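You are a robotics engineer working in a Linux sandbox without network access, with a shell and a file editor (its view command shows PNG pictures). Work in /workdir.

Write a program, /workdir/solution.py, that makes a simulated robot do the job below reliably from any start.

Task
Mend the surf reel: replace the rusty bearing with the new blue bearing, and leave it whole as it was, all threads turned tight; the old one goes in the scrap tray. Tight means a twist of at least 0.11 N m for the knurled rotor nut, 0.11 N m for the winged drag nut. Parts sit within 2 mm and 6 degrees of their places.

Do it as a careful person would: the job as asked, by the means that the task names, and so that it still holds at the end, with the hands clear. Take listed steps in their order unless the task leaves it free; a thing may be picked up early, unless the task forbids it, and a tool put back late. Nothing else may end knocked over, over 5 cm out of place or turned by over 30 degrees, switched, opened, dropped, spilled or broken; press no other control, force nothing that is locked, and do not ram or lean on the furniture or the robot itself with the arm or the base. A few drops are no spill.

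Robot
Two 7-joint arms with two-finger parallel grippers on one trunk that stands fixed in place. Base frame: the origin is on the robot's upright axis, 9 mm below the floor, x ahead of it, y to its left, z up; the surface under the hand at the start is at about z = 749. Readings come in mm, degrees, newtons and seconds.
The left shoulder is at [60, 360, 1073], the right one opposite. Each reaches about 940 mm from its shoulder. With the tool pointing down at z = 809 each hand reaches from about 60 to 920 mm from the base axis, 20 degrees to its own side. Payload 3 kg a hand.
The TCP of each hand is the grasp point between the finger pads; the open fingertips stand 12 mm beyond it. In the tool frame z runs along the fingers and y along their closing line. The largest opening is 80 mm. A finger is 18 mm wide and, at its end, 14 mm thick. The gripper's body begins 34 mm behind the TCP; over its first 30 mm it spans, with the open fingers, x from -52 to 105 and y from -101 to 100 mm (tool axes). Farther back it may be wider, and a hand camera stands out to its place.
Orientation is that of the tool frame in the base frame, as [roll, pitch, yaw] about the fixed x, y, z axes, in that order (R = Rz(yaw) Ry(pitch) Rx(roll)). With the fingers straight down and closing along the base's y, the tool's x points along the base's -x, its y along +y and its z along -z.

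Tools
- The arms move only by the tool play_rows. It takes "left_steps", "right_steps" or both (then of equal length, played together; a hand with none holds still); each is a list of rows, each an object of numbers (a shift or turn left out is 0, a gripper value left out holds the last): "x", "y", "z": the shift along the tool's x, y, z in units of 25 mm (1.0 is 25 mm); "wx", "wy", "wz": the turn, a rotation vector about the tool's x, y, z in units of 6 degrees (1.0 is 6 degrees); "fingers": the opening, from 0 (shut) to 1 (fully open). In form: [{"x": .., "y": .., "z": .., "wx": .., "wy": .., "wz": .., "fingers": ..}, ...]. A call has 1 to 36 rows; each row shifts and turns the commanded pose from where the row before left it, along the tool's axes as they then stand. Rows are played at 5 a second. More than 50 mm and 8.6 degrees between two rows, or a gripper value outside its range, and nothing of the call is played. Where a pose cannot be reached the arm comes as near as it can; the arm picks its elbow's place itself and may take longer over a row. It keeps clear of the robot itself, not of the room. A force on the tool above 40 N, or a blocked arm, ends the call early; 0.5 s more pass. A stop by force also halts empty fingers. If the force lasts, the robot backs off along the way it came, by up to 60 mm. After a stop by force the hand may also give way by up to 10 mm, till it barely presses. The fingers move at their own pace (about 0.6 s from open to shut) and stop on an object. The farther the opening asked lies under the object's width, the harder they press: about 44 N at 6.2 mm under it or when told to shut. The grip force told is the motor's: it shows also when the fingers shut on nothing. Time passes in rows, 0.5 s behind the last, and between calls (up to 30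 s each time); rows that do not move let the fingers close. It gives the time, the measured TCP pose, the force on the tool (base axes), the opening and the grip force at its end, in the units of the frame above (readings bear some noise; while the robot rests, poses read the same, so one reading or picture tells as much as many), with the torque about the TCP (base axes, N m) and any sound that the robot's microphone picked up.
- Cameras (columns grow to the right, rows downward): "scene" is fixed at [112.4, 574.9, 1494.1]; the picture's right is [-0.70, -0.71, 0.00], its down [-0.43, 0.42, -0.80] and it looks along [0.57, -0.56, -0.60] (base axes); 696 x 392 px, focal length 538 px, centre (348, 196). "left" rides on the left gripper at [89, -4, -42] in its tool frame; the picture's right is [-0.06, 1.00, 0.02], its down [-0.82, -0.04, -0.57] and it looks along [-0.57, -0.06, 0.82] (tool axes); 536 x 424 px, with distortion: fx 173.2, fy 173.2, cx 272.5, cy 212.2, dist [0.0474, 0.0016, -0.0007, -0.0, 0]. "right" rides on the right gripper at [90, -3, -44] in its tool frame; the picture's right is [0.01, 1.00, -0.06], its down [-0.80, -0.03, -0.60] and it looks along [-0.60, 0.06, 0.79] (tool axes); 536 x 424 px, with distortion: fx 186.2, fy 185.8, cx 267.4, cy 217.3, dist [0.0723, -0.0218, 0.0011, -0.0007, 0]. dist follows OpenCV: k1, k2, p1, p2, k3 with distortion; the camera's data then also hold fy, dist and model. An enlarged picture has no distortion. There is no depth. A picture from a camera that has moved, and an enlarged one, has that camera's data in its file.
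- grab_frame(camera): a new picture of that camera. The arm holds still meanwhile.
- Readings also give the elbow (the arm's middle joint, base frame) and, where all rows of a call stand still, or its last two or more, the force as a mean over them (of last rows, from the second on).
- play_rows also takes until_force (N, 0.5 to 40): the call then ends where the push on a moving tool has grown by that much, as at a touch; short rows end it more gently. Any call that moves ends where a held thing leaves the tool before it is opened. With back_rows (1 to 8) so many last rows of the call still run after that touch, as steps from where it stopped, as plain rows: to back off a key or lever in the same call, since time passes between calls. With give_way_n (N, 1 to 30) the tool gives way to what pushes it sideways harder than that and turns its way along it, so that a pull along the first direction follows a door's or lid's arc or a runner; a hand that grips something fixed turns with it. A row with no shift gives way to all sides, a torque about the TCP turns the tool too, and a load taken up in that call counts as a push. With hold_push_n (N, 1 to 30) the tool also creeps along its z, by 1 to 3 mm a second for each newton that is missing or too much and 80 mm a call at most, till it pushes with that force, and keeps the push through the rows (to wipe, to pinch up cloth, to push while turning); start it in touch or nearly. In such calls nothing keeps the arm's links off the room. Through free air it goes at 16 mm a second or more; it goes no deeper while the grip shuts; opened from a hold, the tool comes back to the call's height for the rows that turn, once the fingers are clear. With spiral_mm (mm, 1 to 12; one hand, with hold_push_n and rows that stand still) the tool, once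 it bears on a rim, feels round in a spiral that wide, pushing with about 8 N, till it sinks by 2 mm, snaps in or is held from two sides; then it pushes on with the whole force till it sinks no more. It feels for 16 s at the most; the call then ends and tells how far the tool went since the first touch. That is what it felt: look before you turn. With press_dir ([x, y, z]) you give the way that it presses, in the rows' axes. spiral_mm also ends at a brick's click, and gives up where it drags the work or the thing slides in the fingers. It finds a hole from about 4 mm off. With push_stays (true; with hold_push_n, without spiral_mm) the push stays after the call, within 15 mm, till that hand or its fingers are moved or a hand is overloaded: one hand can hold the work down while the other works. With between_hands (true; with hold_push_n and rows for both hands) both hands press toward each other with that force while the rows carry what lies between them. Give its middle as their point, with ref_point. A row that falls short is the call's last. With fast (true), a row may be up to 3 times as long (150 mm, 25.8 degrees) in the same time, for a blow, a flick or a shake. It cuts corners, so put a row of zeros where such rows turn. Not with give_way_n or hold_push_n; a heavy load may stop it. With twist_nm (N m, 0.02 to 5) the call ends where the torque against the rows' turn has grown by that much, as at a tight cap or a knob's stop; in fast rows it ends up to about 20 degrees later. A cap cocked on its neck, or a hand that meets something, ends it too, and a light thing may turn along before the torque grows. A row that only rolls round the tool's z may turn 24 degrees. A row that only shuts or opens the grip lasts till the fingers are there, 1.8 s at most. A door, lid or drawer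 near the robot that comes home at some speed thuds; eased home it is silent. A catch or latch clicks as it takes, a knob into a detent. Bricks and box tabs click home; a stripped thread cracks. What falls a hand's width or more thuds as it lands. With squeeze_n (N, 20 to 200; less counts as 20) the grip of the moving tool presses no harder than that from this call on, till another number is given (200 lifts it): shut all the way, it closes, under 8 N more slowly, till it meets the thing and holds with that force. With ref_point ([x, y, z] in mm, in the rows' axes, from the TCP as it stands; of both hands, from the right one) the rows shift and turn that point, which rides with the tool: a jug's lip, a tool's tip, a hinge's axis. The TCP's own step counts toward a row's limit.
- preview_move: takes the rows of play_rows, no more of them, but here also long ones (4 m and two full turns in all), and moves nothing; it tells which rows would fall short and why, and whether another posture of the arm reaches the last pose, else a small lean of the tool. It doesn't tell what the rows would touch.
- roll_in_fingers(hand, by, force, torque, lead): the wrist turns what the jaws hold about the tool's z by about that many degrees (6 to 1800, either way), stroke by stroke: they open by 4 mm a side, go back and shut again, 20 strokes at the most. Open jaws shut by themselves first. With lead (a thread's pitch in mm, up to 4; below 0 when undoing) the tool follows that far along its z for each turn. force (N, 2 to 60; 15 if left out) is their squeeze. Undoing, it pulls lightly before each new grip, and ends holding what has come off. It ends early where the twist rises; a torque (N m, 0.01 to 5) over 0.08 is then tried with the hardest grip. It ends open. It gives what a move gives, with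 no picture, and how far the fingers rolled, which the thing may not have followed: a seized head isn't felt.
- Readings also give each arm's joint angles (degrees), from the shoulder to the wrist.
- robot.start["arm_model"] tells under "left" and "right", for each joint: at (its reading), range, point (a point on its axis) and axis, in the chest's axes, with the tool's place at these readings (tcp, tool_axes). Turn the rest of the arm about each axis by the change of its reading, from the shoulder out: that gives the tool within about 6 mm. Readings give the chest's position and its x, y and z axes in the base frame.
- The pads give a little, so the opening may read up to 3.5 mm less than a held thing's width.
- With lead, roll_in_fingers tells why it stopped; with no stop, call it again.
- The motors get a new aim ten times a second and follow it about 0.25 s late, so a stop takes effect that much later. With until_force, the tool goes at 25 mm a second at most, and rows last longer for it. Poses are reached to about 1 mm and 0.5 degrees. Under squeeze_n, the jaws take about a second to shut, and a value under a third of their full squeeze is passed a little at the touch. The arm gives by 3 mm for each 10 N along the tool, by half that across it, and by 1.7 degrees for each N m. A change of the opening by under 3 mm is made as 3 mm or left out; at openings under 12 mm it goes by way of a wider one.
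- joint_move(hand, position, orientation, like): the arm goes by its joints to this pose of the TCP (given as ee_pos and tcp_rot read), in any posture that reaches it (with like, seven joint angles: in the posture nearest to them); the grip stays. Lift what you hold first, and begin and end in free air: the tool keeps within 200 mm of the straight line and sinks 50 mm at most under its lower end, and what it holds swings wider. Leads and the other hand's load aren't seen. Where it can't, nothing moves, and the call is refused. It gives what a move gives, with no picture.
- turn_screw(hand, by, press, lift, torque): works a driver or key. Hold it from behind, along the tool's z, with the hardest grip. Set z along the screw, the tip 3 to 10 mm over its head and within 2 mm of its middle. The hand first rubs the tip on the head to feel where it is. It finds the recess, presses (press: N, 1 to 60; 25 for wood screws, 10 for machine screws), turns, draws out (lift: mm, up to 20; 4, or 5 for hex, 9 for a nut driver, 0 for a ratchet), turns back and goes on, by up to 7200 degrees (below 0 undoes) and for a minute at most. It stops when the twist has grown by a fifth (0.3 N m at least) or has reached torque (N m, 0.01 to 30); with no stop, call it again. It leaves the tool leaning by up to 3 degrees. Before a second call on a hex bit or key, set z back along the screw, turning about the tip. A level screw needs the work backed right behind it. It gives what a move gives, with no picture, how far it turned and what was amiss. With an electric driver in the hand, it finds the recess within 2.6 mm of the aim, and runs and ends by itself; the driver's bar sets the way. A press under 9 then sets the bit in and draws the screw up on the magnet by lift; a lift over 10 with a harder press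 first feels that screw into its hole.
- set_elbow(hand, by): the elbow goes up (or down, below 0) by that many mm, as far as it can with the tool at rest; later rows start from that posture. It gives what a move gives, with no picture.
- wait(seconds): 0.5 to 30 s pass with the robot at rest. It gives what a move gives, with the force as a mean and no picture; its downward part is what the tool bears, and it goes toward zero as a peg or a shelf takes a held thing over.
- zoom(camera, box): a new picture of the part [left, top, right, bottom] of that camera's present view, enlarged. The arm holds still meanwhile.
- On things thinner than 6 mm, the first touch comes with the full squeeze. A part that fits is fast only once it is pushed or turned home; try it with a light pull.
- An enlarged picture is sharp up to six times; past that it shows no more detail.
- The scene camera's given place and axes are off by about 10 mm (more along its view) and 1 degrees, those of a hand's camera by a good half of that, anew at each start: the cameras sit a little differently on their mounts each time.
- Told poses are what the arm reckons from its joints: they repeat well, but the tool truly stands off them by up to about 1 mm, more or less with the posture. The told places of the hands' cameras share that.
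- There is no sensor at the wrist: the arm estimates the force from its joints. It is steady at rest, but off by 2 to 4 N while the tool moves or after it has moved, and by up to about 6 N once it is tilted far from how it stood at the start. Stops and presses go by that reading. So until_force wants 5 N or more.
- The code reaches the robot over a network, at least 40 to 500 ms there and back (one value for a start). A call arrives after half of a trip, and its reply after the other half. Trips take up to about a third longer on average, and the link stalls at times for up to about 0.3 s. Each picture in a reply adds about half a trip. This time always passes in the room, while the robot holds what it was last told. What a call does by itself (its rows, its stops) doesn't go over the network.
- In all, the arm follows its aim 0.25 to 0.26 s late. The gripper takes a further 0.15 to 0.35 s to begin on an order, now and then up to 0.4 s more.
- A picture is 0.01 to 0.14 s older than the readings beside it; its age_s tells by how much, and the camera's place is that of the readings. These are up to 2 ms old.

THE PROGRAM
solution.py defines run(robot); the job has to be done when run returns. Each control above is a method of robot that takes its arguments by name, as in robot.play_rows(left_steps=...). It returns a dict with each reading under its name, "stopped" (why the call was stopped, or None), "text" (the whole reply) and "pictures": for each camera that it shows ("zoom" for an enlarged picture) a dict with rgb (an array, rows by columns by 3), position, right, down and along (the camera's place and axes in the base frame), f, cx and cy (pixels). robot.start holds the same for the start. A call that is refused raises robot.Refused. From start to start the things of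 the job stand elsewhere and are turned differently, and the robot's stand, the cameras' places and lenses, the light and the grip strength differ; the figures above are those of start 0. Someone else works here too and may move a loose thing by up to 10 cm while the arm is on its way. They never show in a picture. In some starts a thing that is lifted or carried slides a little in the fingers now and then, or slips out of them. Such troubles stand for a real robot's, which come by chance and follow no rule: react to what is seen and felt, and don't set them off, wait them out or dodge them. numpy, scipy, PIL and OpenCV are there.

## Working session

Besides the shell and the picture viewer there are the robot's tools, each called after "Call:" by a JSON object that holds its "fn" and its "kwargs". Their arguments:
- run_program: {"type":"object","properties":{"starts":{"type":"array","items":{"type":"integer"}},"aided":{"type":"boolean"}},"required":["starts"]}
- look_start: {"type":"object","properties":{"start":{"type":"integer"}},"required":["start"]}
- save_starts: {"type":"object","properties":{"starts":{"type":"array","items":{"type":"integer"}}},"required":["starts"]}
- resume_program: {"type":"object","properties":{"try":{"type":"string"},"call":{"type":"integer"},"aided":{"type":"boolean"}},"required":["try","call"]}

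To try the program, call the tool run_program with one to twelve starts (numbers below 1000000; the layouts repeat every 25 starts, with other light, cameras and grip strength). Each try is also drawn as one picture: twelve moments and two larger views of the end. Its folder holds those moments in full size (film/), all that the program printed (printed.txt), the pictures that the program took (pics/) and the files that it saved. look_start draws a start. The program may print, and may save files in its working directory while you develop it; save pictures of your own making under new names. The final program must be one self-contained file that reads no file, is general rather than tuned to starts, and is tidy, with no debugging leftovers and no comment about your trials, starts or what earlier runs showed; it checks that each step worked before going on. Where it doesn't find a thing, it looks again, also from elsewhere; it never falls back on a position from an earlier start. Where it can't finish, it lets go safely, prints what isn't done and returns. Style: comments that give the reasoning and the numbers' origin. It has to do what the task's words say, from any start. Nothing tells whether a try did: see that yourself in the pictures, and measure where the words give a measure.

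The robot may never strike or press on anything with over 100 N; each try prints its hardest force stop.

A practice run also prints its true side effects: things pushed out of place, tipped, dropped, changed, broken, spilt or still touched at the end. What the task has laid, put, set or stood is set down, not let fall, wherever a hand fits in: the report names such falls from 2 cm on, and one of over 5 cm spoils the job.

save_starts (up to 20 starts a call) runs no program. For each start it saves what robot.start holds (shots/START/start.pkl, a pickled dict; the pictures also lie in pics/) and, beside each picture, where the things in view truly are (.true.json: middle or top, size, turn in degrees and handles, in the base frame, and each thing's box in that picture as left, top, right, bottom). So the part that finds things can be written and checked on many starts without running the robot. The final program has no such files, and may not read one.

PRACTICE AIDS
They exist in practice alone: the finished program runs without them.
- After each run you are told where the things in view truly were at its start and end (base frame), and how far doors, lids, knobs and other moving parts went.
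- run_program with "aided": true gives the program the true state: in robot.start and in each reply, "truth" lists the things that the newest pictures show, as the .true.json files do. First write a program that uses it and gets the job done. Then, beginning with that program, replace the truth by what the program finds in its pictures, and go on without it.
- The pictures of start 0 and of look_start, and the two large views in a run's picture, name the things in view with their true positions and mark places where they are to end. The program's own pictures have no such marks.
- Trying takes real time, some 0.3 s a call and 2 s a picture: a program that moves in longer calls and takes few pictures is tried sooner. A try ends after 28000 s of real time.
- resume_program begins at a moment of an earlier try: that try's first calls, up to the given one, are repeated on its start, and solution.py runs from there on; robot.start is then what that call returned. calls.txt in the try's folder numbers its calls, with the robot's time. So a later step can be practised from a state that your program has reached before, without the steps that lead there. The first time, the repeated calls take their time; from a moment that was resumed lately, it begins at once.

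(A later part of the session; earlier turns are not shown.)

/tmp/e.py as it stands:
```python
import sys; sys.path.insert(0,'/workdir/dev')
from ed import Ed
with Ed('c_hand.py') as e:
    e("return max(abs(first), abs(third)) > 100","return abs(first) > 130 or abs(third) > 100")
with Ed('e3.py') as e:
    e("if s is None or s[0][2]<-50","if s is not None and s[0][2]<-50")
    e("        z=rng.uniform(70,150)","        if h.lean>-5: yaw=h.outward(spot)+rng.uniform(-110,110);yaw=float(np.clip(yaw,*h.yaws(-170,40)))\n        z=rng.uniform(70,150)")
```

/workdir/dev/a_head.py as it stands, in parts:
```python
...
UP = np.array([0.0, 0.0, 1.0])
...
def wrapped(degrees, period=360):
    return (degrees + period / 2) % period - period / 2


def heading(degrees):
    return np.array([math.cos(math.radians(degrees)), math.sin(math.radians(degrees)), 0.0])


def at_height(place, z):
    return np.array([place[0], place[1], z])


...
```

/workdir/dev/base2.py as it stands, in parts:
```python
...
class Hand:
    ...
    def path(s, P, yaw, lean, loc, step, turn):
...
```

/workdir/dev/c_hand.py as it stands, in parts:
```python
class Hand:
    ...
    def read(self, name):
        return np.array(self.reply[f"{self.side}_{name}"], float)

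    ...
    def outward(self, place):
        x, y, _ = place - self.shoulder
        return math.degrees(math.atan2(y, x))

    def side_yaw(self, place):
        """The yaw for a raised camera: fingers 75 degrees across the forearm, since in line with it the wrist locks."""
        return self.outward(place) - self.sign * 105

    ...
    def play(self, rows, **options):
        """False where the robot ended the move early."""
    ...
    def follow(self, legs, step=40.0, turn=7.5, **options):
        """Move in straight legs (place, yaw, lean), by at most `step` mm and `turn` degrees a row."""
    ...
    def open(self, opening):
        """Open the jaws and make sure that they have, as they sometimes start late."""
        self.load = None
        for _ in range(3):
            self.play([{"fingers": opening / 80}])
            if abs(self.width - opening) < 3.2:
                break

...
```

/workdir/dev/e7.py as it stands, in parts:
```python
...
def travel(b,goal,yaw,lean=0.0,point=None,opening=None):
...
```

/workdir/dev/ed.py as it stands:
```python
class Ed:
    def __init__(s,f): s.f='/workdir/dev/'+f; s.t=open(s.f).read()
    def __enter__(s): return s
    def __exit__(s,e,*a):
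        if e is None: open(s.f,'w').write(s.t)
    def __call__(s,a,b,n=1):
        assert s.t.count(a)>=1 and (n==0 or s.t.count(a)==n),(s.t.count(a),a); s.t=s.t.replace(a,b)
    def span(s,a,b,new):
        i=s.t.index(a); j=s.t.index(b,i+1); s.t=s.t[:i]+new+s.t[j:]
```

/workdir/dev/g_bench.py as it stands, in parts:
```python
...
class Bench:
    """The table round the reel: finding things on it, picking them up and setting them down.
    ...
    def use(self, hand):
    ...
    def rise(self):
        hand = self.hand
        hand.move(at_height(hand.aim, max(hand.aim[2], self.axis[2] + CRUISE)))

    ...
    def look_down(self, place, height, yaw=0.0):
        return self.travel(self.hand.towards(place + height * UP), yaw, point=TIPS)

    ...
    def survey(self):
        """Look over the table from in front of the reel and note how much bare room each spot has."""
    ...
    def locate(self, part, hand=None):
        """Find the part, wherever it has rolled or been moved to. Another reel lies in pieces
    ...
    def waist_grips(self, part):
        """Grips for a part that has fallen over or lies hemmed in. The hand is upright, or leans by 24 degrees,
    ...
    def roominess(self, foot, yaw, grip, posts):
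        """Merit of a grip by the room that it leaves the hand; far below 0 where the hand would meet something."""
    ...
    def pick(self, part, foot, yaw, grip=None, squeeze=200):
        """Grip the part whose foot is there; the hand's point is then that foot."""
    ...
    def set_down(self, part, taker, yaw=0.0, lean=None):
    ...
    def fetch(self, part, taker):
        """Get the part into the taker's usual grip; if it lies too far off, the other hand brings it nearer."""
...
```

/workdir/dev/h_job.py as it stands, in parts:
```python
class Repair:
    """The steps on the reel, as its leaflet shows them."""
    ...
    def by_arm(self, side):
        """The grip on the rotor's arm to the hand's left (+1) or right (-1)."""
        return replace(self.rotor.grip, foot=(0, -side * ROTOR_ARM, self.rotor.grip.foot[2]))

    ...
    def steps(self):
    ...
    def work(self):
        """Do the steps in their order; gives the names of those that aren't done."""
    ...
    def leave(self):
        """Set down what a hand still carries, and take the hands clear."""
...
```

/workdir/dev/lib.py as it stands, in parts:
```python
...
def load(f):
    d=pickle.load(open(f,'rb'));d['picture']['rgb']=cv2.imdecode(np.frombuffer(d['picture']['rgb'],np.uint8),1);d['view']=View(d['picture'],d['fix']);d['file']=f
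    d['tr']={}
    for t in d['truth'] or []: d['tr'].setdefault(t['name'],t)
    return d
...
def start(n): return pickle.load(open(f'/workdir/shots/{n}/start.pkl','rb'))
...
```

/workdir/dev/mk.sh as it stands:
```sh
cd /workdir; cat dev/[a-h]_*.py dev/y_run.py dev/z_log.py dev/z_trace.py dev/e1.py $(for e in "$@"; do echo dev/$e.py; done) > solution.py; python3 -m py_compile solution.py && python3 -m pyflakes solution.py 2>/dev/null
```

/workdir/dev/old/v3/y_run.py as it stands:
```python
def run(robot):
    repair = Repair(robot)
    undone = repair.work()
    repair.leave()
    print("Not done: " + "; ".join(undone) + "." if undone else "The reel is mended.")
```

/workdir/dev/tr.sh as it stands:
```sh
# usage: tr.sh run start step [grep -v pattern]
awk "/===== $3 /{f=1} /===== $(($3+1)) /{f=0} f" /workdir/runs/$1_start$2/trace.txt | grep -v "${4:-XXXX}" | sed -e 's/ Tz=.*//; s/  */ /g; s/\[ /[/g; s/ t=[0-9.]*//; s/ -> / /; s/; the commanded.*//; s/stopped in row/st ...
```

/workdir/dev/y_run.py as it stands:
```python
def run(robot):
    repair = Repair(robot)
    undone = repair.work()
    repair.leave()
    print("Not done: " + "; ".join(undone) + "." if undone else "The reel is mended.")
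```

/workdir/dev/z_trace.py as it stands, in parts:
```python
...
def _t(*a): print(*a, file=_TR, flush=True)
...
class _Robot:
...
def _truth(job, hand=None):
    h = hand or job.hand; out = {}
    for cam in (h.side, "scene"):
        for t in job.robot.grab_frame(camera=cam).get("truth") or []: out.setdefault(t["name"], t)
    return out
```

```bash
cd /workdir; sh dev/tr.sh 079 211 14 | head -70
```

```text
===== 14 refit the rotor
 travel -180 True #553 l at=[-120.3 -181. 189.1] y=-180 l=0 w=42.9 F=[1.2 -0.5 -1. ]
 TRUTH None bearing retainer [-219.4 -149.2 5.3] [0.6 0.8 96.3] -70.0 0
 TRUTH None brass drive gear None [-66.4 -581.2 5.3] -113.0 0
 roll 180 True #556 l at=[-119.4 -180.9 188.9] y=0 l=0 w=42.9 F=[0.2 0. -1.8]
 spot (0, 0) -1.0 0.64 0.71 [-118.8 -180.5] [-118.7 -180.9]
 sight rotor 0.68 #558 l at=[-119.6 -181.1 188.7] y=0 l=0 w=42.9 F=[0.6 -0.2 -1.8]
 move -1.0 0.0 True #561 l at=[-117.9 -181.3 12.7] y=-1 l=0 w=15.9 F=[0.8 -0.6 -0.9]
 feel True #561 l at=[-117.9 -181.3 12.7] y=-1 l=0 w=15.9 F=[0.8 -0.6 -0.9]
 travel -1.0 0.0 16 True #561 l at=[-117.9 -181.3 12.7] y=-1 l=0 w=15.9 F=[0.8 -0.6 -0.9]
 move True #562 l at=[-118.5 -180.9 13.5] y=-1 l=0 w=15.9 F=[1.5 -0.6 -0.8]
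 settle 0.6 None #562 l at=[-118.5 -180.9 13.5] y=-1 l=0 w=15.9 F=[1.5 -0.6 -0.8]
 move -1.0 0.0 True #563 l at=[-118.4 -180.9 0. ] y=-1 l=0 w=15.9 F=[-0.6 0.4 -1.1]
 feel True #563 l at=[-118.4 -180.9 0. ] y=-1 l=0 w=15.9 F=[-0.6 0.4 -1.1]
 settle 0.6 None #563 l at=[-118.4 -180.9 0. ] y=-1 l=0 w=15.9 F=[-0.6 0.4 -1.1]
 grip 7 200 False #564 l at=[-118.4 -180.9 0. ] y=-1 l=0 w=0.0 F=[-0.6 0.4 -1. ]
 pick rotor -1.0 False #565 l at=[-118.4 -180.9 0. ] y=-1 l=0 w=16.1 F=[-0.7 0.4 -1. ]
 travel 0 True #567 l at=[-119.6 -181.3 189.8] y=0 l=0 w=16.1 F=[0.3 -1. -0.2]
 TRUTH None surf reel rotor [-110.4 -179.2 28.3] [-199.4 -192.2 28.3] -91.0 0
 roll -180 True #570 l at=[-119.1 -181. 189.6] y=-180 l=0 w=16.1 F=[0.3 0.1 -2. ]
 spot (90, -152) 272.0 0.02 0.01 [-117.5 -150. ] [-113.2 -150. ]
 sight rotor 0.0 #572 l at=[-119. -181. 189.7] y=-180 l=0 w=16.1 F=[0.8 -0.8 -1.9]
 travel 0.0 True #574 l at=[-141.1 -12.1 350.5] y=0 l=0 w=16.1 F=[0. -0.1 -1.1]
 travel 0 True #577 l at=[-204.8 -208.3 188.9] y=0 l=0 w=16.1 F=[0.3 -0.9 -0.9]
 roll -180 True #580 l at=[-204.4 -208.4 188.8] y=-180 l=0 w=16.1 F=[1. -0.7 -0.9]
 spot (0, 0) -1.0 0.67 0.63 [-207.9 -193.5] [-207.9 -193.7]
 sight rotor 0.65 #582 l at=[-204.5 -207.9 189.4] y=-180 l=0 w=16.1 F=[2.1 -1.2 -0.5]
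 move -1.0 0.0 True #585 l at=[-208.1 -192.2 12.8] y=-1 l=0 w=16.1 F=[-0.6 -0.2 -1.1]
 feel True #585 l at=[-208.1 -192.2 12.8] y=-1 l=0 w=16.1 F=[-0.6 -0.2 -1.1]
 travel -1.0 0.0 16 True #585 l at=[-208.1 -192.2 12.8] y=-1 l=0 w=16.1 F=[-0.6 -0.2 -1.1]
 move True #586 l at=[-207.8 -193. 13.7] y=-1 l=0 w=16.1 F=[-1.4 0.4 -1.3]
 move True #587 l at=[-207.7 -194.1 13.8] y=-1 l=0 w=16.1 F=[-0.4 -0.1 -1.4]
 settle 0.6 None #587 l at=[-207.7 -194.1 13.8] y=-1 l=0 w=16.1 F=[-0.4 -0.1 -1.4]
 move -1.0 0.0 True #588 l at=[-207.8 -193.8 0.2] y=-1 l=0 w=16.1 F=[1.6 -2.5 0.2]
 feel True #588 l at=[-207.8 -193.8 0.2] y=-1 l=0 w=16.1 F=[1.6 -2.5 0.2]
 settle 0.6 None #588 l at=[-207.8 -193.8 0.2] y=-1 l=0 w=16.1 F=[1.6 -2.5 0.2]
 grip 7 200 True #589 l at=[-207.7 -193.4 0.3] y=-1 l=0 w=7.0 F=[1.5 -2. 0.6]
 pick rotor -1.0 True #589 l at=[-207.9 -193.4 0. ] y=-1 l=0 w=7.0 F=[1.5 -2. 0.6]
 move -1.0 0.0 True #590 l at=[-208. -193.4 11.7] y=-1 l=0 w=7.0 F=[2.1 -0.3 -2.3]
 feel True #590 l at=[-208. -193.4 11.7] y=-1 l=0 w=7.0 F=[2.1 -0.3 -2.3]
 fetch rotor None #590 l at=[-208. -193.4 11.7] y=-1 l=0 w=7.0 F=[2.1 -0.3 -2.3]
 | heard: thud
 | stop 10 (left hand): the held thing left the tool
 move 4.5 0.0 True #595 l at=[-0.2 -0.3 97.9] y=4 l=0 w=16.1 F=[0.9 -1.1 -0.5]
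 feel True #595 l at=[-0.2 -0.3 97.9] y=4 l=0 w=16.1 F=[0.9 -1.1 -0.5]
 travel 4.5 0.0 16 True #595 l at=[-0.2 -0.3 97.9] y=4 l=0 w=16.1 F=[0.9 -1.1 -0.5]
 settle 0.6 None #595 l at=[-0.2 -0.3 97.9] y=4 l=0 w=16.1 F=[0.9 -1.1 -0.5]
 move 4.5 0.0 True #596 l at=[-0. -0.2 84.1] y=4 l=0 w=15.9 F=[-0.1 -0.6 -0.2]
 feel True #596 l at=[-0. -0.2 84.1] y=4 l=0 w=15.9 F=[-0.1 -0.6 -0.2]
 settle 0.6 None #596 l at=[-0. -0.2 84.1] y=4 l=0 w=15.9 F=[-0.1 -0.6 -0.2]
 grip 7 200 False #597 l at=[-0. -0.3 84.1] y=4 l=0 w=0.0 F=[-0.4 -1.1 -0.3]
 pick rotor 4.5 False #598 l at=[-0. -0.2 84.1] y=4 l=0 w=16.1 F=[-0.4 -0.9 -0.3]
 travel 0 True #599 l at=[-208.5 -193.3 189.5] y=0 l=0 w=16.1 F=[0.9 -1. -0.5]
 TRUTH None surf reel rotor [-199.4 -192.2 28.3] [112.6 -52.2 22.3] -62.0 73
 roll -180 True #602 l at=[-208.1 -193. 190.7] y=-180 l=0 w=16.1 F=[0.1 -0.4 0.4]
 spot (90, 152) 70.0 0.0 0.0 [-185.7 -168.8] [-218.7 -210.2]
 sight rotor 0.0 #604 l at=[-207.8 -193.3 190.4] y=-180 l=0 w=16.1 F=[-1. -1.1 -0.9]
 travel 0.0 True #605 l at=[-140.2 -11.1 349.8] y=0 l=0 w=16.1 F=[0.3 0.1 -1.7]
 travel 0 True #608 l at=[16.5 -48.9 191.3] y=0 l=0 w=16.1 F=[-0.6 -0.8 0.9]
 roll -180 True #611 l at=[16.2 -49.6 190.6] y=-180 l=0 w=16.1 F=[0.1 -1.5 -1.7]
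 spot (73, 0) 29.0 0.57 0.6 [111.7 -55. ] [110.6 -54.3]
 sight rotor 0.58 #613 l at=[16.2 -49.2 190.3] y=-180 l=0 w=16.1 F=[1.6 -0.9 -1.2]
 travel 0.0 True #614 l at=[-139.3 -11.1 350.3] y=0 l=0 w=16.1 F=[0.1 -1.2 -1.5]
 | left hand out of reach, approached as far as the arm can: row 12 (row 12: the arm is stretched; short by 3.0 mm and 1.0 degrees)
 | left hand out of reach, approached as far as the arm can: row 1 (row 1: the arm is stretched; short by 15.0 mm and 7.0 degrees)
 move True #619 l at=[-10.6 -39.1 360.7] y=-86 l=-0 w=16.1 F=[1.4 -1. -2.7]
 unwind 1047.7 None #620 l at=[-307.9 235.8 426.2] y=0 l=-0 w=16.1 F=[1.6 -0.1 -0.1]
 | left hand out of reach, approached as far as the arm can: row 17 (row 17: the arm is stretched; short by 27.0 mm and 7.0 degrees)
 travel -151.0 0 20 False #621 l at=[-2.7 -2.4 235.7] y=-115 l=-0 w=16.1 F=[0.1 -0.1 -0.2]
 pick rotor -151.0 False #621 l at=[-2.7 -2.4 235.7] y=-115 l=-0 w=16.1 F=[0.1 -0.1 -0.2]
```

View /workdir/runs/079_start211/film.png

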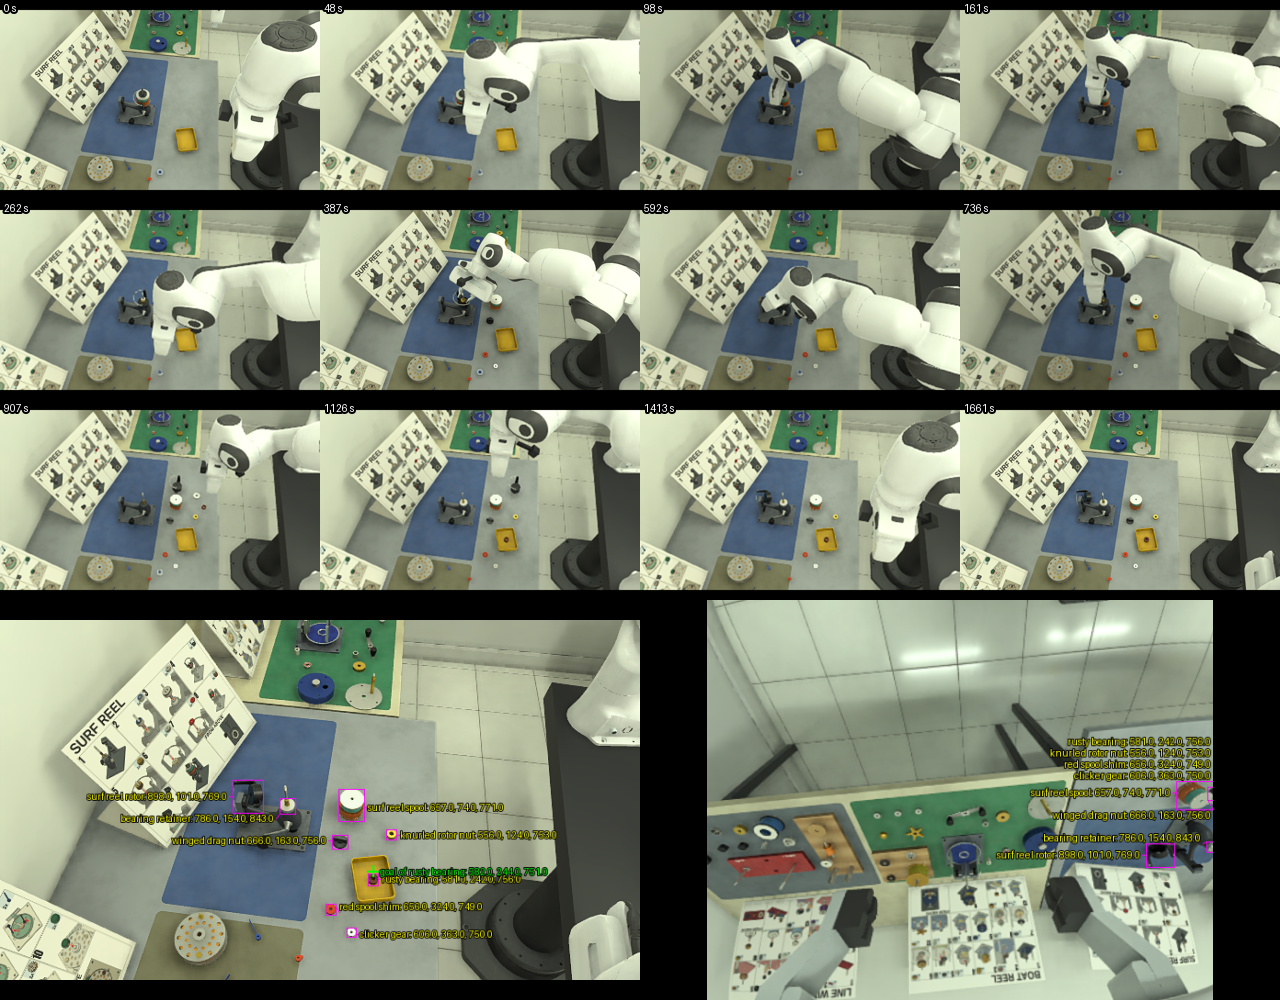

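```bash
cd /workdir; python3 - <<'E'
import glob,re
n=0
for d in sorted(glob.glob('runs/0[4-7][0-9]_*')):
    try: p=open(d+'/printed.txt').read(); L=open(d+'/trace.txt').read().split('\n')
    except: continue
    if ' 2:' not in p or 'LET GO' in p or 'DROP' in ''.join(L): continue
    n+=1
    step=None;ev=[]
    for i,l in enumerate(L):
        if l.startswith('====='): step=l[6:].split()[0]+l.split()[-1]
        if 'left the tool' in l:
            prev=[x for x in L[max(0,i-6):i] if '|' not in x and 'TRUTH' not in x]
            prev=prev[-1].split()[0] if prev else ''
            if prev in('grip',) or step.startswith('16'): continue
            ev.append(f"{step}:{prev}:r{re.search(r'row (\d+)',l)[1]}{'T' if 'thud' in ''.join(L[i-2:i+3]) else ''}")
    print(d[5:],*ev,'|',*re.findall(r"Couldn't.*",p))
print(n)
E
```

```text
051_start0 |
051_start11 |
051_start2 |
051_start4 |
051_start6 |
051_start7 8rotor:pick:r14 |
051_start8 |
051_start9 |
053_start0 |
053_start11 |
053_start2 9retainer:feel:r10T |
053_start4 |
053_start6 |
053_start7 2nut:feel:r22 7nut:feel:r13T 8rotor:pick:r14 |
053_start8 |
053_start9 |
054_start0 |
054_start1 |
054_start10 |
054_start11 |
054_start2 11tray:fetch:r14T |
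054_start3 18shim:fetch:r3 |
054_start4 |
054_start5 |
054_start6 |
054_start7 18shim:fetch:r19T 19spool:fetch:r4 |
054_start8 |
054_start9 |
060_start50 |
060_start53 |
060_start55 |
060_start56 |
060_start58 | Couldn't refit and tighten the drag nut: the drag nut can't be gripped.
060_start59 |
065_start101 18shim:fetch:r18T |
065_start102 |
065_start104 19spool:fetch:r8T |
065_start107 |
065_start108 |
065_start110 |
068_start150 |
068_start151 |
068_start152 |
068_start153 |
068_start154 |
068_start155 |
068_start156 |
068_start157 |
068_start158 11tray:fetch:r12T 12bearing:fetch:r9T |
068_start159 |
068_start160 |
068_start161 | Couldn't refit and tighten the rotor nut: the rotor nut doesn't get tight.
073_start161 8rotor:travel:r1 | Couldn't take off the rotor: the rotor can't be turned back.
073_start175 7nut:travel:r5 | Couldn't take off the rotor nut: the rotor nut can't be gripped.
073_start176 |
073_start177 |
079_start202 |
079_start205 7nut:pick:r7 |
079_start206 |
079_start207 7nut:pick:r8 15nut:pick:r9 15nut:pick:r9 |
079_start210 7nut:pick:r8 |
079_start211 7nut:pick:r9 14rotor:fetch:r10T | Couldn't refit the rotor: the rotor can't be picked up.
62
```

```bash
cd /workdir; cat dev/e5.py; cat dev/dr.sh; grep -n "^ *59[0-9]\|^ *61[0-4]" runs/079_start211/calls.txt | cut -c1-120 | head -8; ls runs/079_start211/state*
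```

```text
# several drops of chosen parts
NAMES={'drag nut':'winged drag nut','spool':'surf reel spool','shim':'red spool shim','clicker gear':'clicker gear','rotor nut':'knurled rotor nut','rotor':'surf reel rotor','retainer':'bearing retainer','rusty bearing':'rusty bearing','blue bearing':'blue bearing'}
COUNT={'drag nut':1,'rotor nut':3,'rotor':4,'retainer':2}
def run(robot):
    job=_S['job']=Repair(_Robot(robot))
    rng=np.random.default_rng(int(abs(robot.start['left_ee_pos'][0])*100)+int(robot.start['pictures']['left']['rgb'].sum()))
    def state(part):
        t=_truth(job,job.bench.hand).get(NAMES[part.name])
        return None if t is None else (np.round(np.array(t['centre'],float)-job.axis).astype(int).tolist(),t.get('tilt'))
    def drop(part,again):
        b=job.bench;h=b.hand;spot,yaw=b.free_spot(part,h,0.0,h.lean)
        if h.lean>-5: yaw=h.outward(spot)+rng.uniform(-110,110);yaw=float(np.clip(yaw,*h.yaws(-170,40)))
        z=rng.uniform(75,110);lean=h.lean-rng.uniform(10,30) if h.lean<-5 else rng.uniform(40,65)
        h.follow([(at_height(h.aim,b.axis[2]+200),h.yaw,h.lean),(spot+220*UP,yaw,h.lean),(spot+220*UP,yaw,lean)])
        h.feel(spot+z*UP)
        h.open(min(80,h.width+8));h.play([{}]*15)
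        b.look_down(spot,350);s=state(part);t=h.reply['clock'];_t('DROP',part.name,s)
        if s is not None and s[0][2]<-50: print(part.name,'lost',s);part.place=None;return
        try:
            b.fetch(part,h);b.set_down(part,h);b.rise()
            print(part.name,s,'->',state(part),'%.0f s'%(h.reply['clock']-t))
            if again>1: b.survey();b.fetch(part,h);drop(part,again-1)
        except (Stuck,Slipped) as e:
            print(part.name,s,'FAILED',repr(e),state(part));b.hand.open(min(80,b.hand.width+10));b.use(h)
    def take_off(job,part,loosen=None):
        _to(job,part,loosen);b=job.bench
        if part.name in COUNT: b.use(job.hand);b.survey();b.fetch(part,job.hand);drop(part,COUNT[part.name])
    _to=Repair.take_off;Repair.take_off=take_off
    try:
        for k,(name,step) in enumerate(job.steps()[:10]): step()
    except (Stuck,Slipped) as e: print('STUCK',name,repr(e))
    job.leave()
sh /workdir/dev/tr.sh $1 $2 $3 "^ *\(move\|feel\|settle\|roll\)" | sed -n '/DROP/,$p' | grep -v "travel [-0-9.]* True\|0.4 0.0 \|^ *| stop.*changed\|^ *spot ([-0-9, ]*) [-0-9.]* [0-9.]* \[\|set_down\|fetch" | grep -v "TRUTH.*None \[" | sed -e 's/\(0\.[0-9][0-9]\)[0-9]*/\1/g; s/ F=.*//; s/ #[0-9]*//; s/\(sight.*\) at=.*/\1/' | cut -c1-150
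590:590 1162.7 s play_rows
591:591 1165.2 s play_rows
592:592 1166.3 s play_rows
593:593 1167.9 s play_rows
594:594 1168.7 s play_rows
595:595 1173.0 s play_rows
596:596 1174.4 s play_rows
597:597 1175.5 s play_rows
runs/079_start211/state01.pk
runs/079_start211/state02.pk
runs/079_start211/state03.pk
runs/079_start211/state04.pk
runs/079_start211/state05.pk
runs/079_start211/state06.pk
runs/079_start211/state07.pk
runs/079_start211/state08.pk
runs/079_start211/state09.pk
runs/079_start211/state10.pk
runs/079_start211/state11.pk
runs/079_start211/state12.pk
runs/079_start211/state13.pk
runs/079_start211/state14.pk
```

```bash
cd /workdir; python3 - <<'E'
import sys; sys.path.insert(0,'/workdir/dev')
from ed import Ed
with Ed('g_bench.py') as e:
    e('''arrived = hand.follow(legs + [(above, yaw, lean)])''','''arrived = hand.follow(legs + [(above, yaw, lean)], step)''')
    e('''        for attempt in range(3):
            if hand.wound_up''','''        step = 16 if hand.load else 40  # a part that slips from a hurrying hand is flung far
        for attempt in range(3):
            if hand.wound_up''')
    e('''        which is as far as the camera clears the table; tipping back from there stands the part up."""''',
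      '''        which is as far as the camera clears the table; tipping back from there stands the part up.
        With the camera raised it can lean by 45 degrees, and so reach 146 mm farther out."""''')
    e('(24, 0)):','(24, 0, -45)):')
    e('''            if not low <= yaw <= high or lean and abs(yaw - hand.outward(waist)) > 125:
                continue
''','''            if not low <= yaw <= high or lean and abs(wrapped(yaw + 180 * (lean < 0) - hand.outward(waist))) > 125:
                continue  # the wrist doesn't bend back so far that the fingers point at the robot
''')
    e('rights = bool(tilt and lean and by_waist','rights = bool(tilt and lean > 0 and by_waist')
    e('liking = 20 * rights - lean / 8','liking = 20 * rights - abs(lean) / 8')
E
cat > dev/e9.py <<'E'

def resume(robot,f):
    S=_pk.load(open(f,'rb'));robot.start['pictures']={}
    now=dict(robot.start)
    for side,fix,yaw,lean,point,pose,pic in S['hands']:
        robot.start['pictures'][side]={**pic,'rgb':np.zeros((424,536,3))}
    job=_S['job']=Repair(_Robot(robot));H={h.side:h for h in job.hands};job.hands=[]
    for side,fix,yaw,lean,point,pose,pic in S['hands']:
        h=H[side];h.reply=now;h.fix,h.first_pose=fix,pose;job.hands.append(h)
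        robot.start.update({side+'_ee_pos':list(pose[0]),side+'_tcp_rot':[180,0,180],side+'_joint angles':[10,-3,5,104,0,79,15]})
    vars(job).update(S['job']);job.hand=job.hands[0]
    for a,v in S['parts'].items(): vars(getattr(job,a)).update(v)
    job.rotor.grip=job.by_arm(job.hand.sign)
    job.bench=b=Bench(job.hands,job.axis,S['facing'],[getattr(job,a) for a in S['parts']]);b.tray=S['tray']
    b.use(job.hand);b.survey()
    return job
def run(robot):
    job=resume(robot,'/workdir/runs/079_start211/state14.pk')
    job.rotor.place=job.axis+(110,-50,0);_FROM[:]=14,15
    print(job.work());job.leave()
E
sh dev/mk.sh e9
```

```text
(no output)
```

Call:
{"fn": "resume_program", "kwargs": {"try": "079_start211", "call": 598, "aided": true}}

```text
start 211: the program ran to its end; ended at 1725 s after 236 calls; force stops 0; side effects: none; picture: runs/080_start211/film.png
truly, at the start (base frame, mm): blue bearing middle [661.0, 402.0, 752.0], turned -20.0 degrees; surf reel rotor middle [794.0, 155.0, 859.0], turned -86.0 degrees; surf reel spool middle [786.0, 154.0, 879.0], turned -86.0 degrees; winged drag nut middle [786.0, 154.0, 915.0], turned 108.0 degrees; scrap tray top [582.0, 244.0, 751.0], turned 108.0 degrees
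truly, at the end (base frame, mm): bearing retainer middle [786.0, 154.0, 843.0], turned -70.0 degrees; surf reel rotor middle [898.0, 101.0, 769.0], turned -62.0 degrees; clicker gear middle [606.0, 363.0, 750.0], turned 0.0 degrees; red spool shim middle [656.0, 324.0, 749.0], turned 0.0 degrees; surf reel spool middle [657.0, 74.0, 771.0], turned -91.0 degrees; knurled rotor nut middle [556.0, 124.0, 753.0], turned -148.0 degrees; winged drag nut middle [666.0, 163.0, 756.0], turned -180.0 degrees; rusty bearing middle [581.0, 242.0, 756.0], turned -82.0 degrees; scrap tray top [582.0, 244.0, 751.0], turned 108.0 degrees
Couldn't refit the rotor: the rotor can't be picked up.
['refit the rotor']
```

```bash
cd /workdir; sh dev/tr.sh 080 211 14 "TRUTH\|roll\|travel -*[0-9.]* True" | head -50
```

```text
===== 14 refit the rotor
 travel 0 True #7 l at=[26. -23.5 190.5] y=0 l=0 w=16.1 F=[0.8 -0.3 -2. ]
 spot (73, 0) 30.0 0.55 0.55 [111.8 -55.3] [110.7 -54.8]
 sight rotor 0.55 #12 l at=[26.2 -24.4 190.3] y=-180 l=0 w=16.1 F=[0.2 -0.1 -1.3]
 travel 0.0 True #13 l at=[-139.9 -10.1 349. ] y=0 l=0 w=16.1 F=[0.5 -0.2 -0.9]
 | stop 24 (left hand): force changed by as much as was asked
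 move -150.0 -45 False #18 l at=[110.5 -55.4 83.2] y=-150 l=-45 w=20.0 F=[0.2 -0.9 -1.8]
 move -150.0 -45 True #19 l at=[111.9 -55.2 86.6] y=-150 l=-45 w=20.0 F=[1. -0.1 -1.8]
 | stop 7 (left hand): force changed by as much as was asked
 move -150.0 -45 False #20 l at=[111.6 -54.9 83.6] y=-150 l=-45 w=20.0 F=[-0.3 -0.3 -1.1]
 feel False #20 l at=[111.6 -54.9 83.6] y=-150 l=-45 w=20.0 F=[-0.3 -0.3 -1.1]
 travel -150.0 -45 20 False #20 l at=[111.6 -54.9 83.6] y=-150 l=-45 w=20.0 F=[-0.3 -0.3 -1.1]
 pick rotor -150.0 False #20 l at=[111.6 -54.9 83.6] y=-150 l=-45 w=20.0 F=[-0.3 -0.3 -1.1]
 travel -135 True #22 l at=[27.4 -28.6 189.9] y=-135 l=0 w=20.0 F=[0.9 0.6 -0.1]
 spot (73, 0) 29.0 0.43 0.57 [110.9 -55.6] [111.4 -54.5]
 sight rotor 0.5 #27 l at=[27.8 -28.7 189.8] y=45 l=0 w=20.0 F=[0.3 0. -1.1]
 travel 0.0 True #28 l at=[-138.7 -10.4 350.6] y=0 l=0 w=20.0 F=[-0.3 0.1 0.6]
 | stop 24 (left hand): force changed by as much as was asked
 move -151.0 -45 False #33 l at=[110.5 -54.8 83.3] y=-151 l=-45 w=20.0 F=[1. -0.6 -0.4]
 move -151.0 -45 True #34 l at=[111.7 -54.5 85.3] y=-151 l=-45 w=20.0 F=[0.8 -1.8 -0.8]
 | stop 7 (left hand): force changed by as much as was asked
 move -151.0 -45 False #35 l at=[111.8 -54.8 83.4] y=-151 l=-45 w=20.0 F=[0.9 -0.8 -2.1]
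 feel False #35 l at=[111.8 -54.8 83.4] y=-151 l=-45 w=20.0 F=[0.9 -0.8 -2.1]
 travel -151.0 -45 20 False #35 l at=[111.8 -54.8 83.4] y=-151 l=-45 w=20.0 F=[0.9 -0.8 -2.1]
 pick rotor -151.0 False #35 l at=[111.8 -54.8 83.4] y=-151 l=-45 w=20.0 F=[0.9 -0.8 -2.1]
 travel -180 True #37 l at=[-120.7 8.8 190.2] y=-180 l=0 w=20.0 F=[0.8 -0.3 -1.3]
 spot (0, 90) 0.0 0.7 0.85 [-119.5 8.4] [-119.1 7.7]
 sight drag nut 0.77 #42 l at=[-119.9 8.6 190.4] y=0 l=0 w=20.0 F=[0.5 -0.3 -0.9]
 travel 0 True #43 l at=[-129.2 -80.9 190.7] y=0 l=0 w=20.0 F=[0.2 -0.3 -1.9]
 spot (0, 0) 0.0 0.86 0.88 [-129.2 -81. ] [-129. -80.7]
 sight spool 0.87 #48 l at=[-129.5 -81.3 190.8] y=-180 l=0 w=20.0 F=[-0.8 -0.8 0.1]
 travel -180 True #49 l at=[-130.8 169.8 189.3] y=-180 l=0 w=20.0 F=[2.5 -1.1 -0.6]
 spot (0, 0) 0.0 0.91 0.91 [-129.5 169.2] [-129.3 169.1]
 sight shim 0.91 #54 l at=[-130.9 169. 189.1] y=0 l=0 w=20.0 F=[1.8 1.5 -0.6]
 travel 0 True #55 l at=[-180.7 209.8 189.3] y=0 l=0 w=20.0 F=[-0.2 -0.2 0.3]
 spot (0, 0) 0.0 0.63 0.65 [-178.7 208.5] [-179.9 208.5]
 sight clicker gear 0.64 #60 l at=[-180.7 209.5 189.3] y=-180 l=0 w=20.0 F=[-0.5 -0.2 -1.2]
 travel -180 True #61 l at=[-230. -31.1 190.4] y=-180 l=0 w=20.0 F=[0.7 -0.9 -2.6]
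 spot (0, 0) 0.0 0.77 0.82 [-229.2 -30.3] [-229.3 -30.8]
 sight rotor nut 0.79 #66 l at=[-229.8 -31.5 190.6] y=0 l=0 w=20.0 F=[-0.4 -0.6 0. ]
 travel 0 True #67 l at=[-205. 86.5 190.1] y=0 l=0 w=20.0 F=[0.9 0. -0.1]
 spot (0, 0) 0.0 0.84 0.63 [-203.2 87.4] [-205.8 87.8]
 sight rusty bearing 0.74 #72 l at=[-205. 86.8 190.3] y=-180 l=0 w=20.0 F=[0.4 -1.6 -1.2]
 travel 0.0 True #73 l at=[-204.8 87.7 221.2] y=0 l=0 w=20.0 F=[0.5 0. -1.3]
 sight_tray True #75 l at=[-204.8 87.7 221.1] y=0 l=0 w=20.0 F=[0.9 -0.3 -1.4]
 travel 0.0 True #76 l at=[-139. -10.5 350.1] y=0 l=0 w=20.0 F=[0.3 -0.7 -0.9]
 travel 45 True #79 l at=[28.2 -28.2 189.7] y=45 l=0 w=20.0 F=[0.1 -1.2 -0.1]
 spot (73, 0) 29.0 0.55 0.43 [111.4 -54.5] [110.8 -55.5]
 sight rotor 0.49 #84 l at=[27.7 -28.7 190.2] y=-135 l=0 w=20.0 F=[0.7 0.1 -0.7]
 travel 0.0 True #85 l at=[-138.6 -10.4 350. ] y=0 l=0 w=20.0 F=[0. -0.2 -2.1]
```

```bash
cd /workdir; cat > dev/e10.py <<'E'

# puts parts far out or close by the reel's body, then fetches them
NAMES={'drag nut':'winged drag nut','spool':'surf reel spool','shim':'red spool shim','clicker gear':'clicker gear','rotor nut':'knurled rotor nut','rotor':'surf reel rotor','retainer':'bearing retainer','rusty bearing':'rusty bearing','blue bearing':'blue bearing'}
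def run(robot):
    job=_S['job']=Repair(_Robot(robot))
    rng=np.random.default_rng(int(abs(robot.start['left_ee_pos'][0])*100)+int(robot.start['pictures']['left']['rgb'].sum()))
    def state(part):
        t=_truth(job,job.bench.hand).get(NAMES[part.name])
        return None if t is None else (np.round(np.array(t['centre'],float)-job.axis).astype(int).tolist(),t.get('tilt'))
    def drop(part):
        b=job.bench;h=b.hand;b.locate(part)
        posts=b.posts(part)
        _,yaw,g=max((c for c in b.waist_grips(part) if c[2].lean==-45),key=lambda c:b.roominess(part.place,c[1],c[2],posts)-abs(c[1]-h.side_yaw(part.place))/20)
        if not b.pick(part,part.place,yaw,g): print(part.name,'no pick');return
        a=h.outward(job.axis)+rng.choice([-1,1])*rng.uniform(10,14);spot=at_height(h.shoulder+rng.uniform(830,880)*heading(a),job.axis[2])
        z=rng.choice([4,25]);b.travel(spot+z*UP,-170*h.sign,-45-(z>5)*20)
        h.open(min(80,h.width+8));h.play([{}]*8);b.rise()
        b.look_down(spot,300);s=state(part);t=h.reply['clock'];_t('DROP',part.name,s)
        try:
            b.fetch(part,h);b.set_down(part,h);b.rise()
            print(part.name,s,'->',state(part),'%.0f s'%(h.reply['clock']-t))
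        except (Stuck,Slipped) as e:
            print(part.name,s,'FAILED',repr(e),state(part));b.hand.open(min(80,b.hand.width+10));b.use(h)
    def take_off(job,part,loosen=None):
        _to(job,part,loosen);b=job.bench
        for p in [part]+[job.new]*(part is job.shim): b.use(job.hand);b.survey();drop(p)
    _to=Repair.take_off;Repair.take_off=take_off
    try:
        for k,(name,step) in enumerate(job.steps()[:7]): step()
    except (Stuck,Slipped) as e: print('STUCK',name,repr(e))
    job.leave()
E
sh dev/mk.sh e10
```

```text
(no output)
```

Call:
{"fn": "run_program", "kwargs": {"starts": [204,209], "aided": true}}

```text
start 204: the program ran to its end; ended at 1436 s after 667 calls; force stops 0; side effects: none; picture: runs/081_start204/film.png
truly, at the start (base frame, mm): blue bearing middle [756.0, 271.0, 737.0], turned 171.0 degrees; surf reel rotor middle [778.0, 163.0, 844.0], turned -83.0 degrees; surf reel spool middle [770.0, 162.0, 864.0], turned -83.0 degrees; winged drag nut middle [770.0, 162.0, 898.0], turned -83.0 degrees; scrap tray top [699.0, -6.0, 736.0], turned -68.0 degrees; scrap tray middle [699.0, -6.0, 743.0], turned -68.0 degrees; gear bridge middle [674.0, -318.0, 769.0], turned -17.0 degrees
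truly, at the end (base frame, mm): blue bearing middle [609.0, 342.0, 737.0], turned -146.0 degrees; surf reel rotor middle [778.0, 162.0, 844.0], turned -82.0 degrees; clicker gear middle [560.0, 282.0, 735.0], turned 3.0 degrees; red spool shim middle [630.0, 282.0, 734.0], turned 101.0 degrees; surf reel spool middle [630.0, 132.0, 756.0], turned -138.0 degrees; knurled rotor nut middle [770.0, 162.0, 845.0], turned -83.0 degrees; winged drag nut middle [583.0, 214.0, 741.0], turned 177.0 degrees; scrap tray top [696.0, -7.0, 736.0], turned -68.0 degrees
axis [770.8 162.2 732.6] slack 0.06 7.0 left
drag nut no pick
spool ([137, 185, 28], 93) -> ([-141, -30, 23], 0) 344 s
!! 801.9 05 shim left hand out of reach, approached as far as the a
shim ([59, -195, 1], 0) -> ([-141, 120, 1], 0) 138 s
blue bearing ([38, -183, 4], 0) -> ([-162, 180, 4], 0) 133 s
clicker gear ([84, -192, 2], 0) -> ([-211, 120, 2], 0) 135 s

start 209: the program ran to its end; ended at 267 s after 142 calls; force stops 0; side effects: none; picture: runs/081_start209/film.png
truly, at the start (base frame, mm): blue bearing middle [695.0, 79.0, 745.0], turned 93.0 degrees; surf reel rotor middle [771.0, -83.0, 851.0], turned -90.0 degrees; surf reel spool middle [762.0, -83.0, 872.0], turned -90.0 degrees; winged drag nut middle [762.0, -83.0, 907.0], turned 22.0 degrees; scrap tray top [767.0, -237.0, 743.0], turned -123.0 degrees
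truly, at the end (base frame, mm): blue bearing middle [695.0, 79.0, 745.0], turned 93.0 degrees; surf reel rotor middle [771.0, -83.0, 851.0], turned -90.0 degrees; surf reel spool middle [762.0, -83.0, 872.0], turned -90.0 degrees; winged drag nut middle [696.0, -131.0, 749.0], turned 170.0 degrees; scrap tray top [767.0, -237.0, 743.0], turned -123.0 degrees
axis [762.4 -84.  739.7] slack 1.37 0.5 right
!! 257.2 02 nut stopped in row 11 (right hand): the held thing lef
STUCK take off the drag nut Slipped()
```

```bash
cd /workdir; for s in 210 206; do awk "/===== 20 /{f=1} /===== 21 /{f=0} f" runs/079_start$s/trace.txt | grep -v TRUTH | sed 's/ j=.*//; s/  */ /g' | cut -c1-150 > /tmp/t; grep -n -A12 "fetch" /tmp/t | head -14; echo ...; tail -6 /tmp/t; echo; done
```

```text
17: fetch drag nut -> None #912 t=1718.7 l at=[-119.4 109.7 12.4] y=1 l=0 w=6.0 g=28 F=[-0.1 0.2 0.2] Tz=0.06
18- move 0 0.0 -> True #914 t=1723.1 l at=[ -0.2 -0.3 169.5] y=0 l=0 w=6.0 g=28 F=[-1.6 0.9 0.3] Tz=0.17
19- feel -> True #914 t=1723.1 l at=[ -0.2 -0.3 169.5] y=0 l=0 w=6.0 g=28 F=[-1.6 0.9 0.3] Tz=0.17
20- travel 0 0.0 -> True #914 t=1723.1 l at=[ -0.2 -0.3 169.5] y=0 l=0 w=6.0 g=28 F=[-1.6 0.9 0.3] Tz=0.17
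21- settle -> None #914 t=1723.1 l at=[ -0.2 -0.3 169.5] y=0 l=0 w=6.0 g=28 F=[-1.6 0.9 0.3] Tz=0.17
22- | stopped in row 6 (left hand): the force on the tool changed by as much as was asked; the commanded pose now lies on the row's line, as far along as
23- move 0 0.0 -> False #915 t=1724.9 l at=[ 0.3 0. 163.2] y=0 l=0 w=6.0 g=28 F=[-1.3 1.2 1.6] Tz=0.15
24- move 0 0.0 -> True #916 t=1725.8 l at=[ -0.4 0.2 167.1] y=0 l=0 w=6.0 g=28 F=[-0.5 0.3 -0.1] Tz=0.16
25- | stopped in row 4 (left hand): the force on the tool changed by as much as was asked; the commanded pose now lies on the row's line, as far along as
26- move 0 0.0 -> False #917 t=1727.4 l at=[ 0. -0.3 163.4] y=0 l=0 w=6.0 g=28 F=[-0.8 0.5 0.9] Tz=0.21
27- feel -> False #917 t=1727.4 l at=[ 0. -0.3 163.4] y=0 l=0 w=6.0 g=28 F=[-0.8 0.5 0.9] Tz=0.21
28- grip 6.2 -> True #918 t=1728.7 l at=[ 0. -0.3 163.4] y=0 l=0 w=6.0 g=18 F=[-0.8 0.7 0.7] Tz=0.22
29- roll -180.0 -0.5 -> True #919 t=1731.1 l at=[ -0.3 -0. 163.1] y=-180 l=0 w=6.0 g=17 F=[-4.9 -1.1 1.5] Tz=0.08
...
 move -> True #978 t=1839.9 l at=[ -0.1 0.4 157. ] y=0 l=0 w=42.0 g=0 F=[-1. -0.4 0.7] Tz=0.14
 settle 0.7 -> None #978 t=1839.9 l at=[ -0.1 0.4 157. ] y=0 l=0 w=42.0 g=0 F=[-1. -0.4 0.7] Tz=0.14
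 grip 6.2 20 -> True #979 t=1842.7 l at=[ -0.1 -0.1 157. ] y=0 l=0 w=6.0 g=17 F=[-1.1 -0.8 1.1] Tz=0.1
 roll -15 -0.0 -> True #980 t=1843.5 l at=[ -0.2 -0.1 157. ] y=-15 l=0 w=6.0 g=17 F=[-0.6 0.5 0.3] Tz=0.07
 roll -15 -0.0 -> True #981 t=1844.3 l at=[ -0.1 -0.1 156.9] y=-30 l=0 w=6.0 g=17 F=[-0.8 0.9 0.2] Tz=0.07
 roll -15 -0.0 -> True #982 t=1845.6 l at=[ 0.1 -0.2 157. ] y=-45 l=0 w=9.6 g=18 F=[-1.5 -0.2 -0.6] Tz=0.41

18: fetch drag nut -> None #885 t=1705.6 l at=[-120.2 40.4 12.2] y=0 l=0 w=5.7 g=34 F=[-0.1 2.1 -3.3] Tz=-0.01
19- move 0 0.0 -> True #887 t=1709.8 l at=[ -0.8 -0.9 169.1] y=0 l=0 w=5.7 g=34 F=[-1.1 2.7 -0.8] Tz=0.01
20- feel -> True #887 t=1709.8 l at=[ -0.8 -0.9 169.1] y=0 l=0 w=5.7 g=34 F=[-1.1 2.7 -0.8] Tz=0.01
21- travel 0 0.0 -> True #887 t=1709.8 l at=[ -0.8 -0.9 169.1] y=0 l=0 w=5.7 g=34 F=[-1.1 2.7 -0.8] Tz=0.01
22- move -> True #888 t=1710.6 l at=[ -0.1 0.2 169.1] y=0 l=0 w=5.7 g=34 F=[-0.7 3.3 -0.3] Tz=-0.08
23- settle -> None #888 t=1710.6 l at=[ -0.1 0.2 169.1] y=0 l=0 w=5.7 g=34 F=[-0.7 3.3 -0.3] Tz=-0.08
24- | stopped in row 5 (left hand): the force on the tool changed by as much as was asked; the commanded pose now lies on the row's line, as far along as
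25- move 0 0.0 -> False #889 t=1712.4 l at=[ -0. 0.1 162.8] y=0 l=0 w=5.7 g=34 F=[ 0.2 1.8 -1.3] Tz=-0.01
26- move 0 0.0 -> True #890 t=1713.2 l at=[ 0.1 -0.2 166.1] y=0 l=0 w=5.7 g=34 F=[ 0. 1.6 -2. ] Tz=-0.06
27- move 0 0.0 -> True #891 t=1714.4 l at=[ 0.4 -0. 163. ] y=0 l=0 w=5.7 g=34 F=[-0.3 1.7 1.7] Tz=-0.02
28- feel -> True #891 t=1714.4 l at=[ 0.4 -0. 163. ] y=0 l=0 w=5.7 g=34 F=[-0.3 1.7 1.7] Tz=-0.02
29- move 0 0.0 -> True #892 t=1715.2 l at=[ 0.4 -0. 163. ] y=0 l=0 w=5.7 g=35 F=[-0.1 1.6 1.8] Tz=-0.02
30- feel -> True #892 t=1715.2 l at=[ 0.4 -0. 163. ] y=0 l=0 w=5.7 g=35 F=[-0.1 1.6 1.8] Tz=-0.02
...
 roll 180.0 -> True #952 t=1830.2 l at=[ -0.1 0.1 156.7] y=0 l=0 w=42.0 g=0 F=[ 0.4 2.4 -2.4] Tz=0.15
 move -> True #953 t=1831.0 l at=[ -0.1 0.2 156.6] y=0 l=0 w=42.0 g=0 F=[ 0.8 2.1 -2.4] Tz=0.12
 settle 0.7 -> None #953 t=1831.0 l at=[ -0.1 0.2 156.6] y=0 l=0 w=42.0 g=0 F=[ 0.8 2.1 -2.4] Tz=0.12
 grip 6.2 20 -> True #954 t=1833.8 l at=[ -0.1 -0.2 156.6] y=0 l=0 w=6.0 g=21 F=[ 0.5 1.8 -1.9] Tz=0.17
 roll -15 -0.0 -> True #955 t=1834.7 l at=[ -0.1 -0.3 156.6] y=-15 l=0 w=6.3 g=21 F=[-0.6 2.2 -2. ] Tz=0.2
 roll -15 -0.0 -> True #956 t=1836.0 l at=[ -0.1 -0.3 156.6] y=-30 l=0 w=10.2 g=22 F=[ 0.1 2.3 -1.6] Tz=0.43
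```

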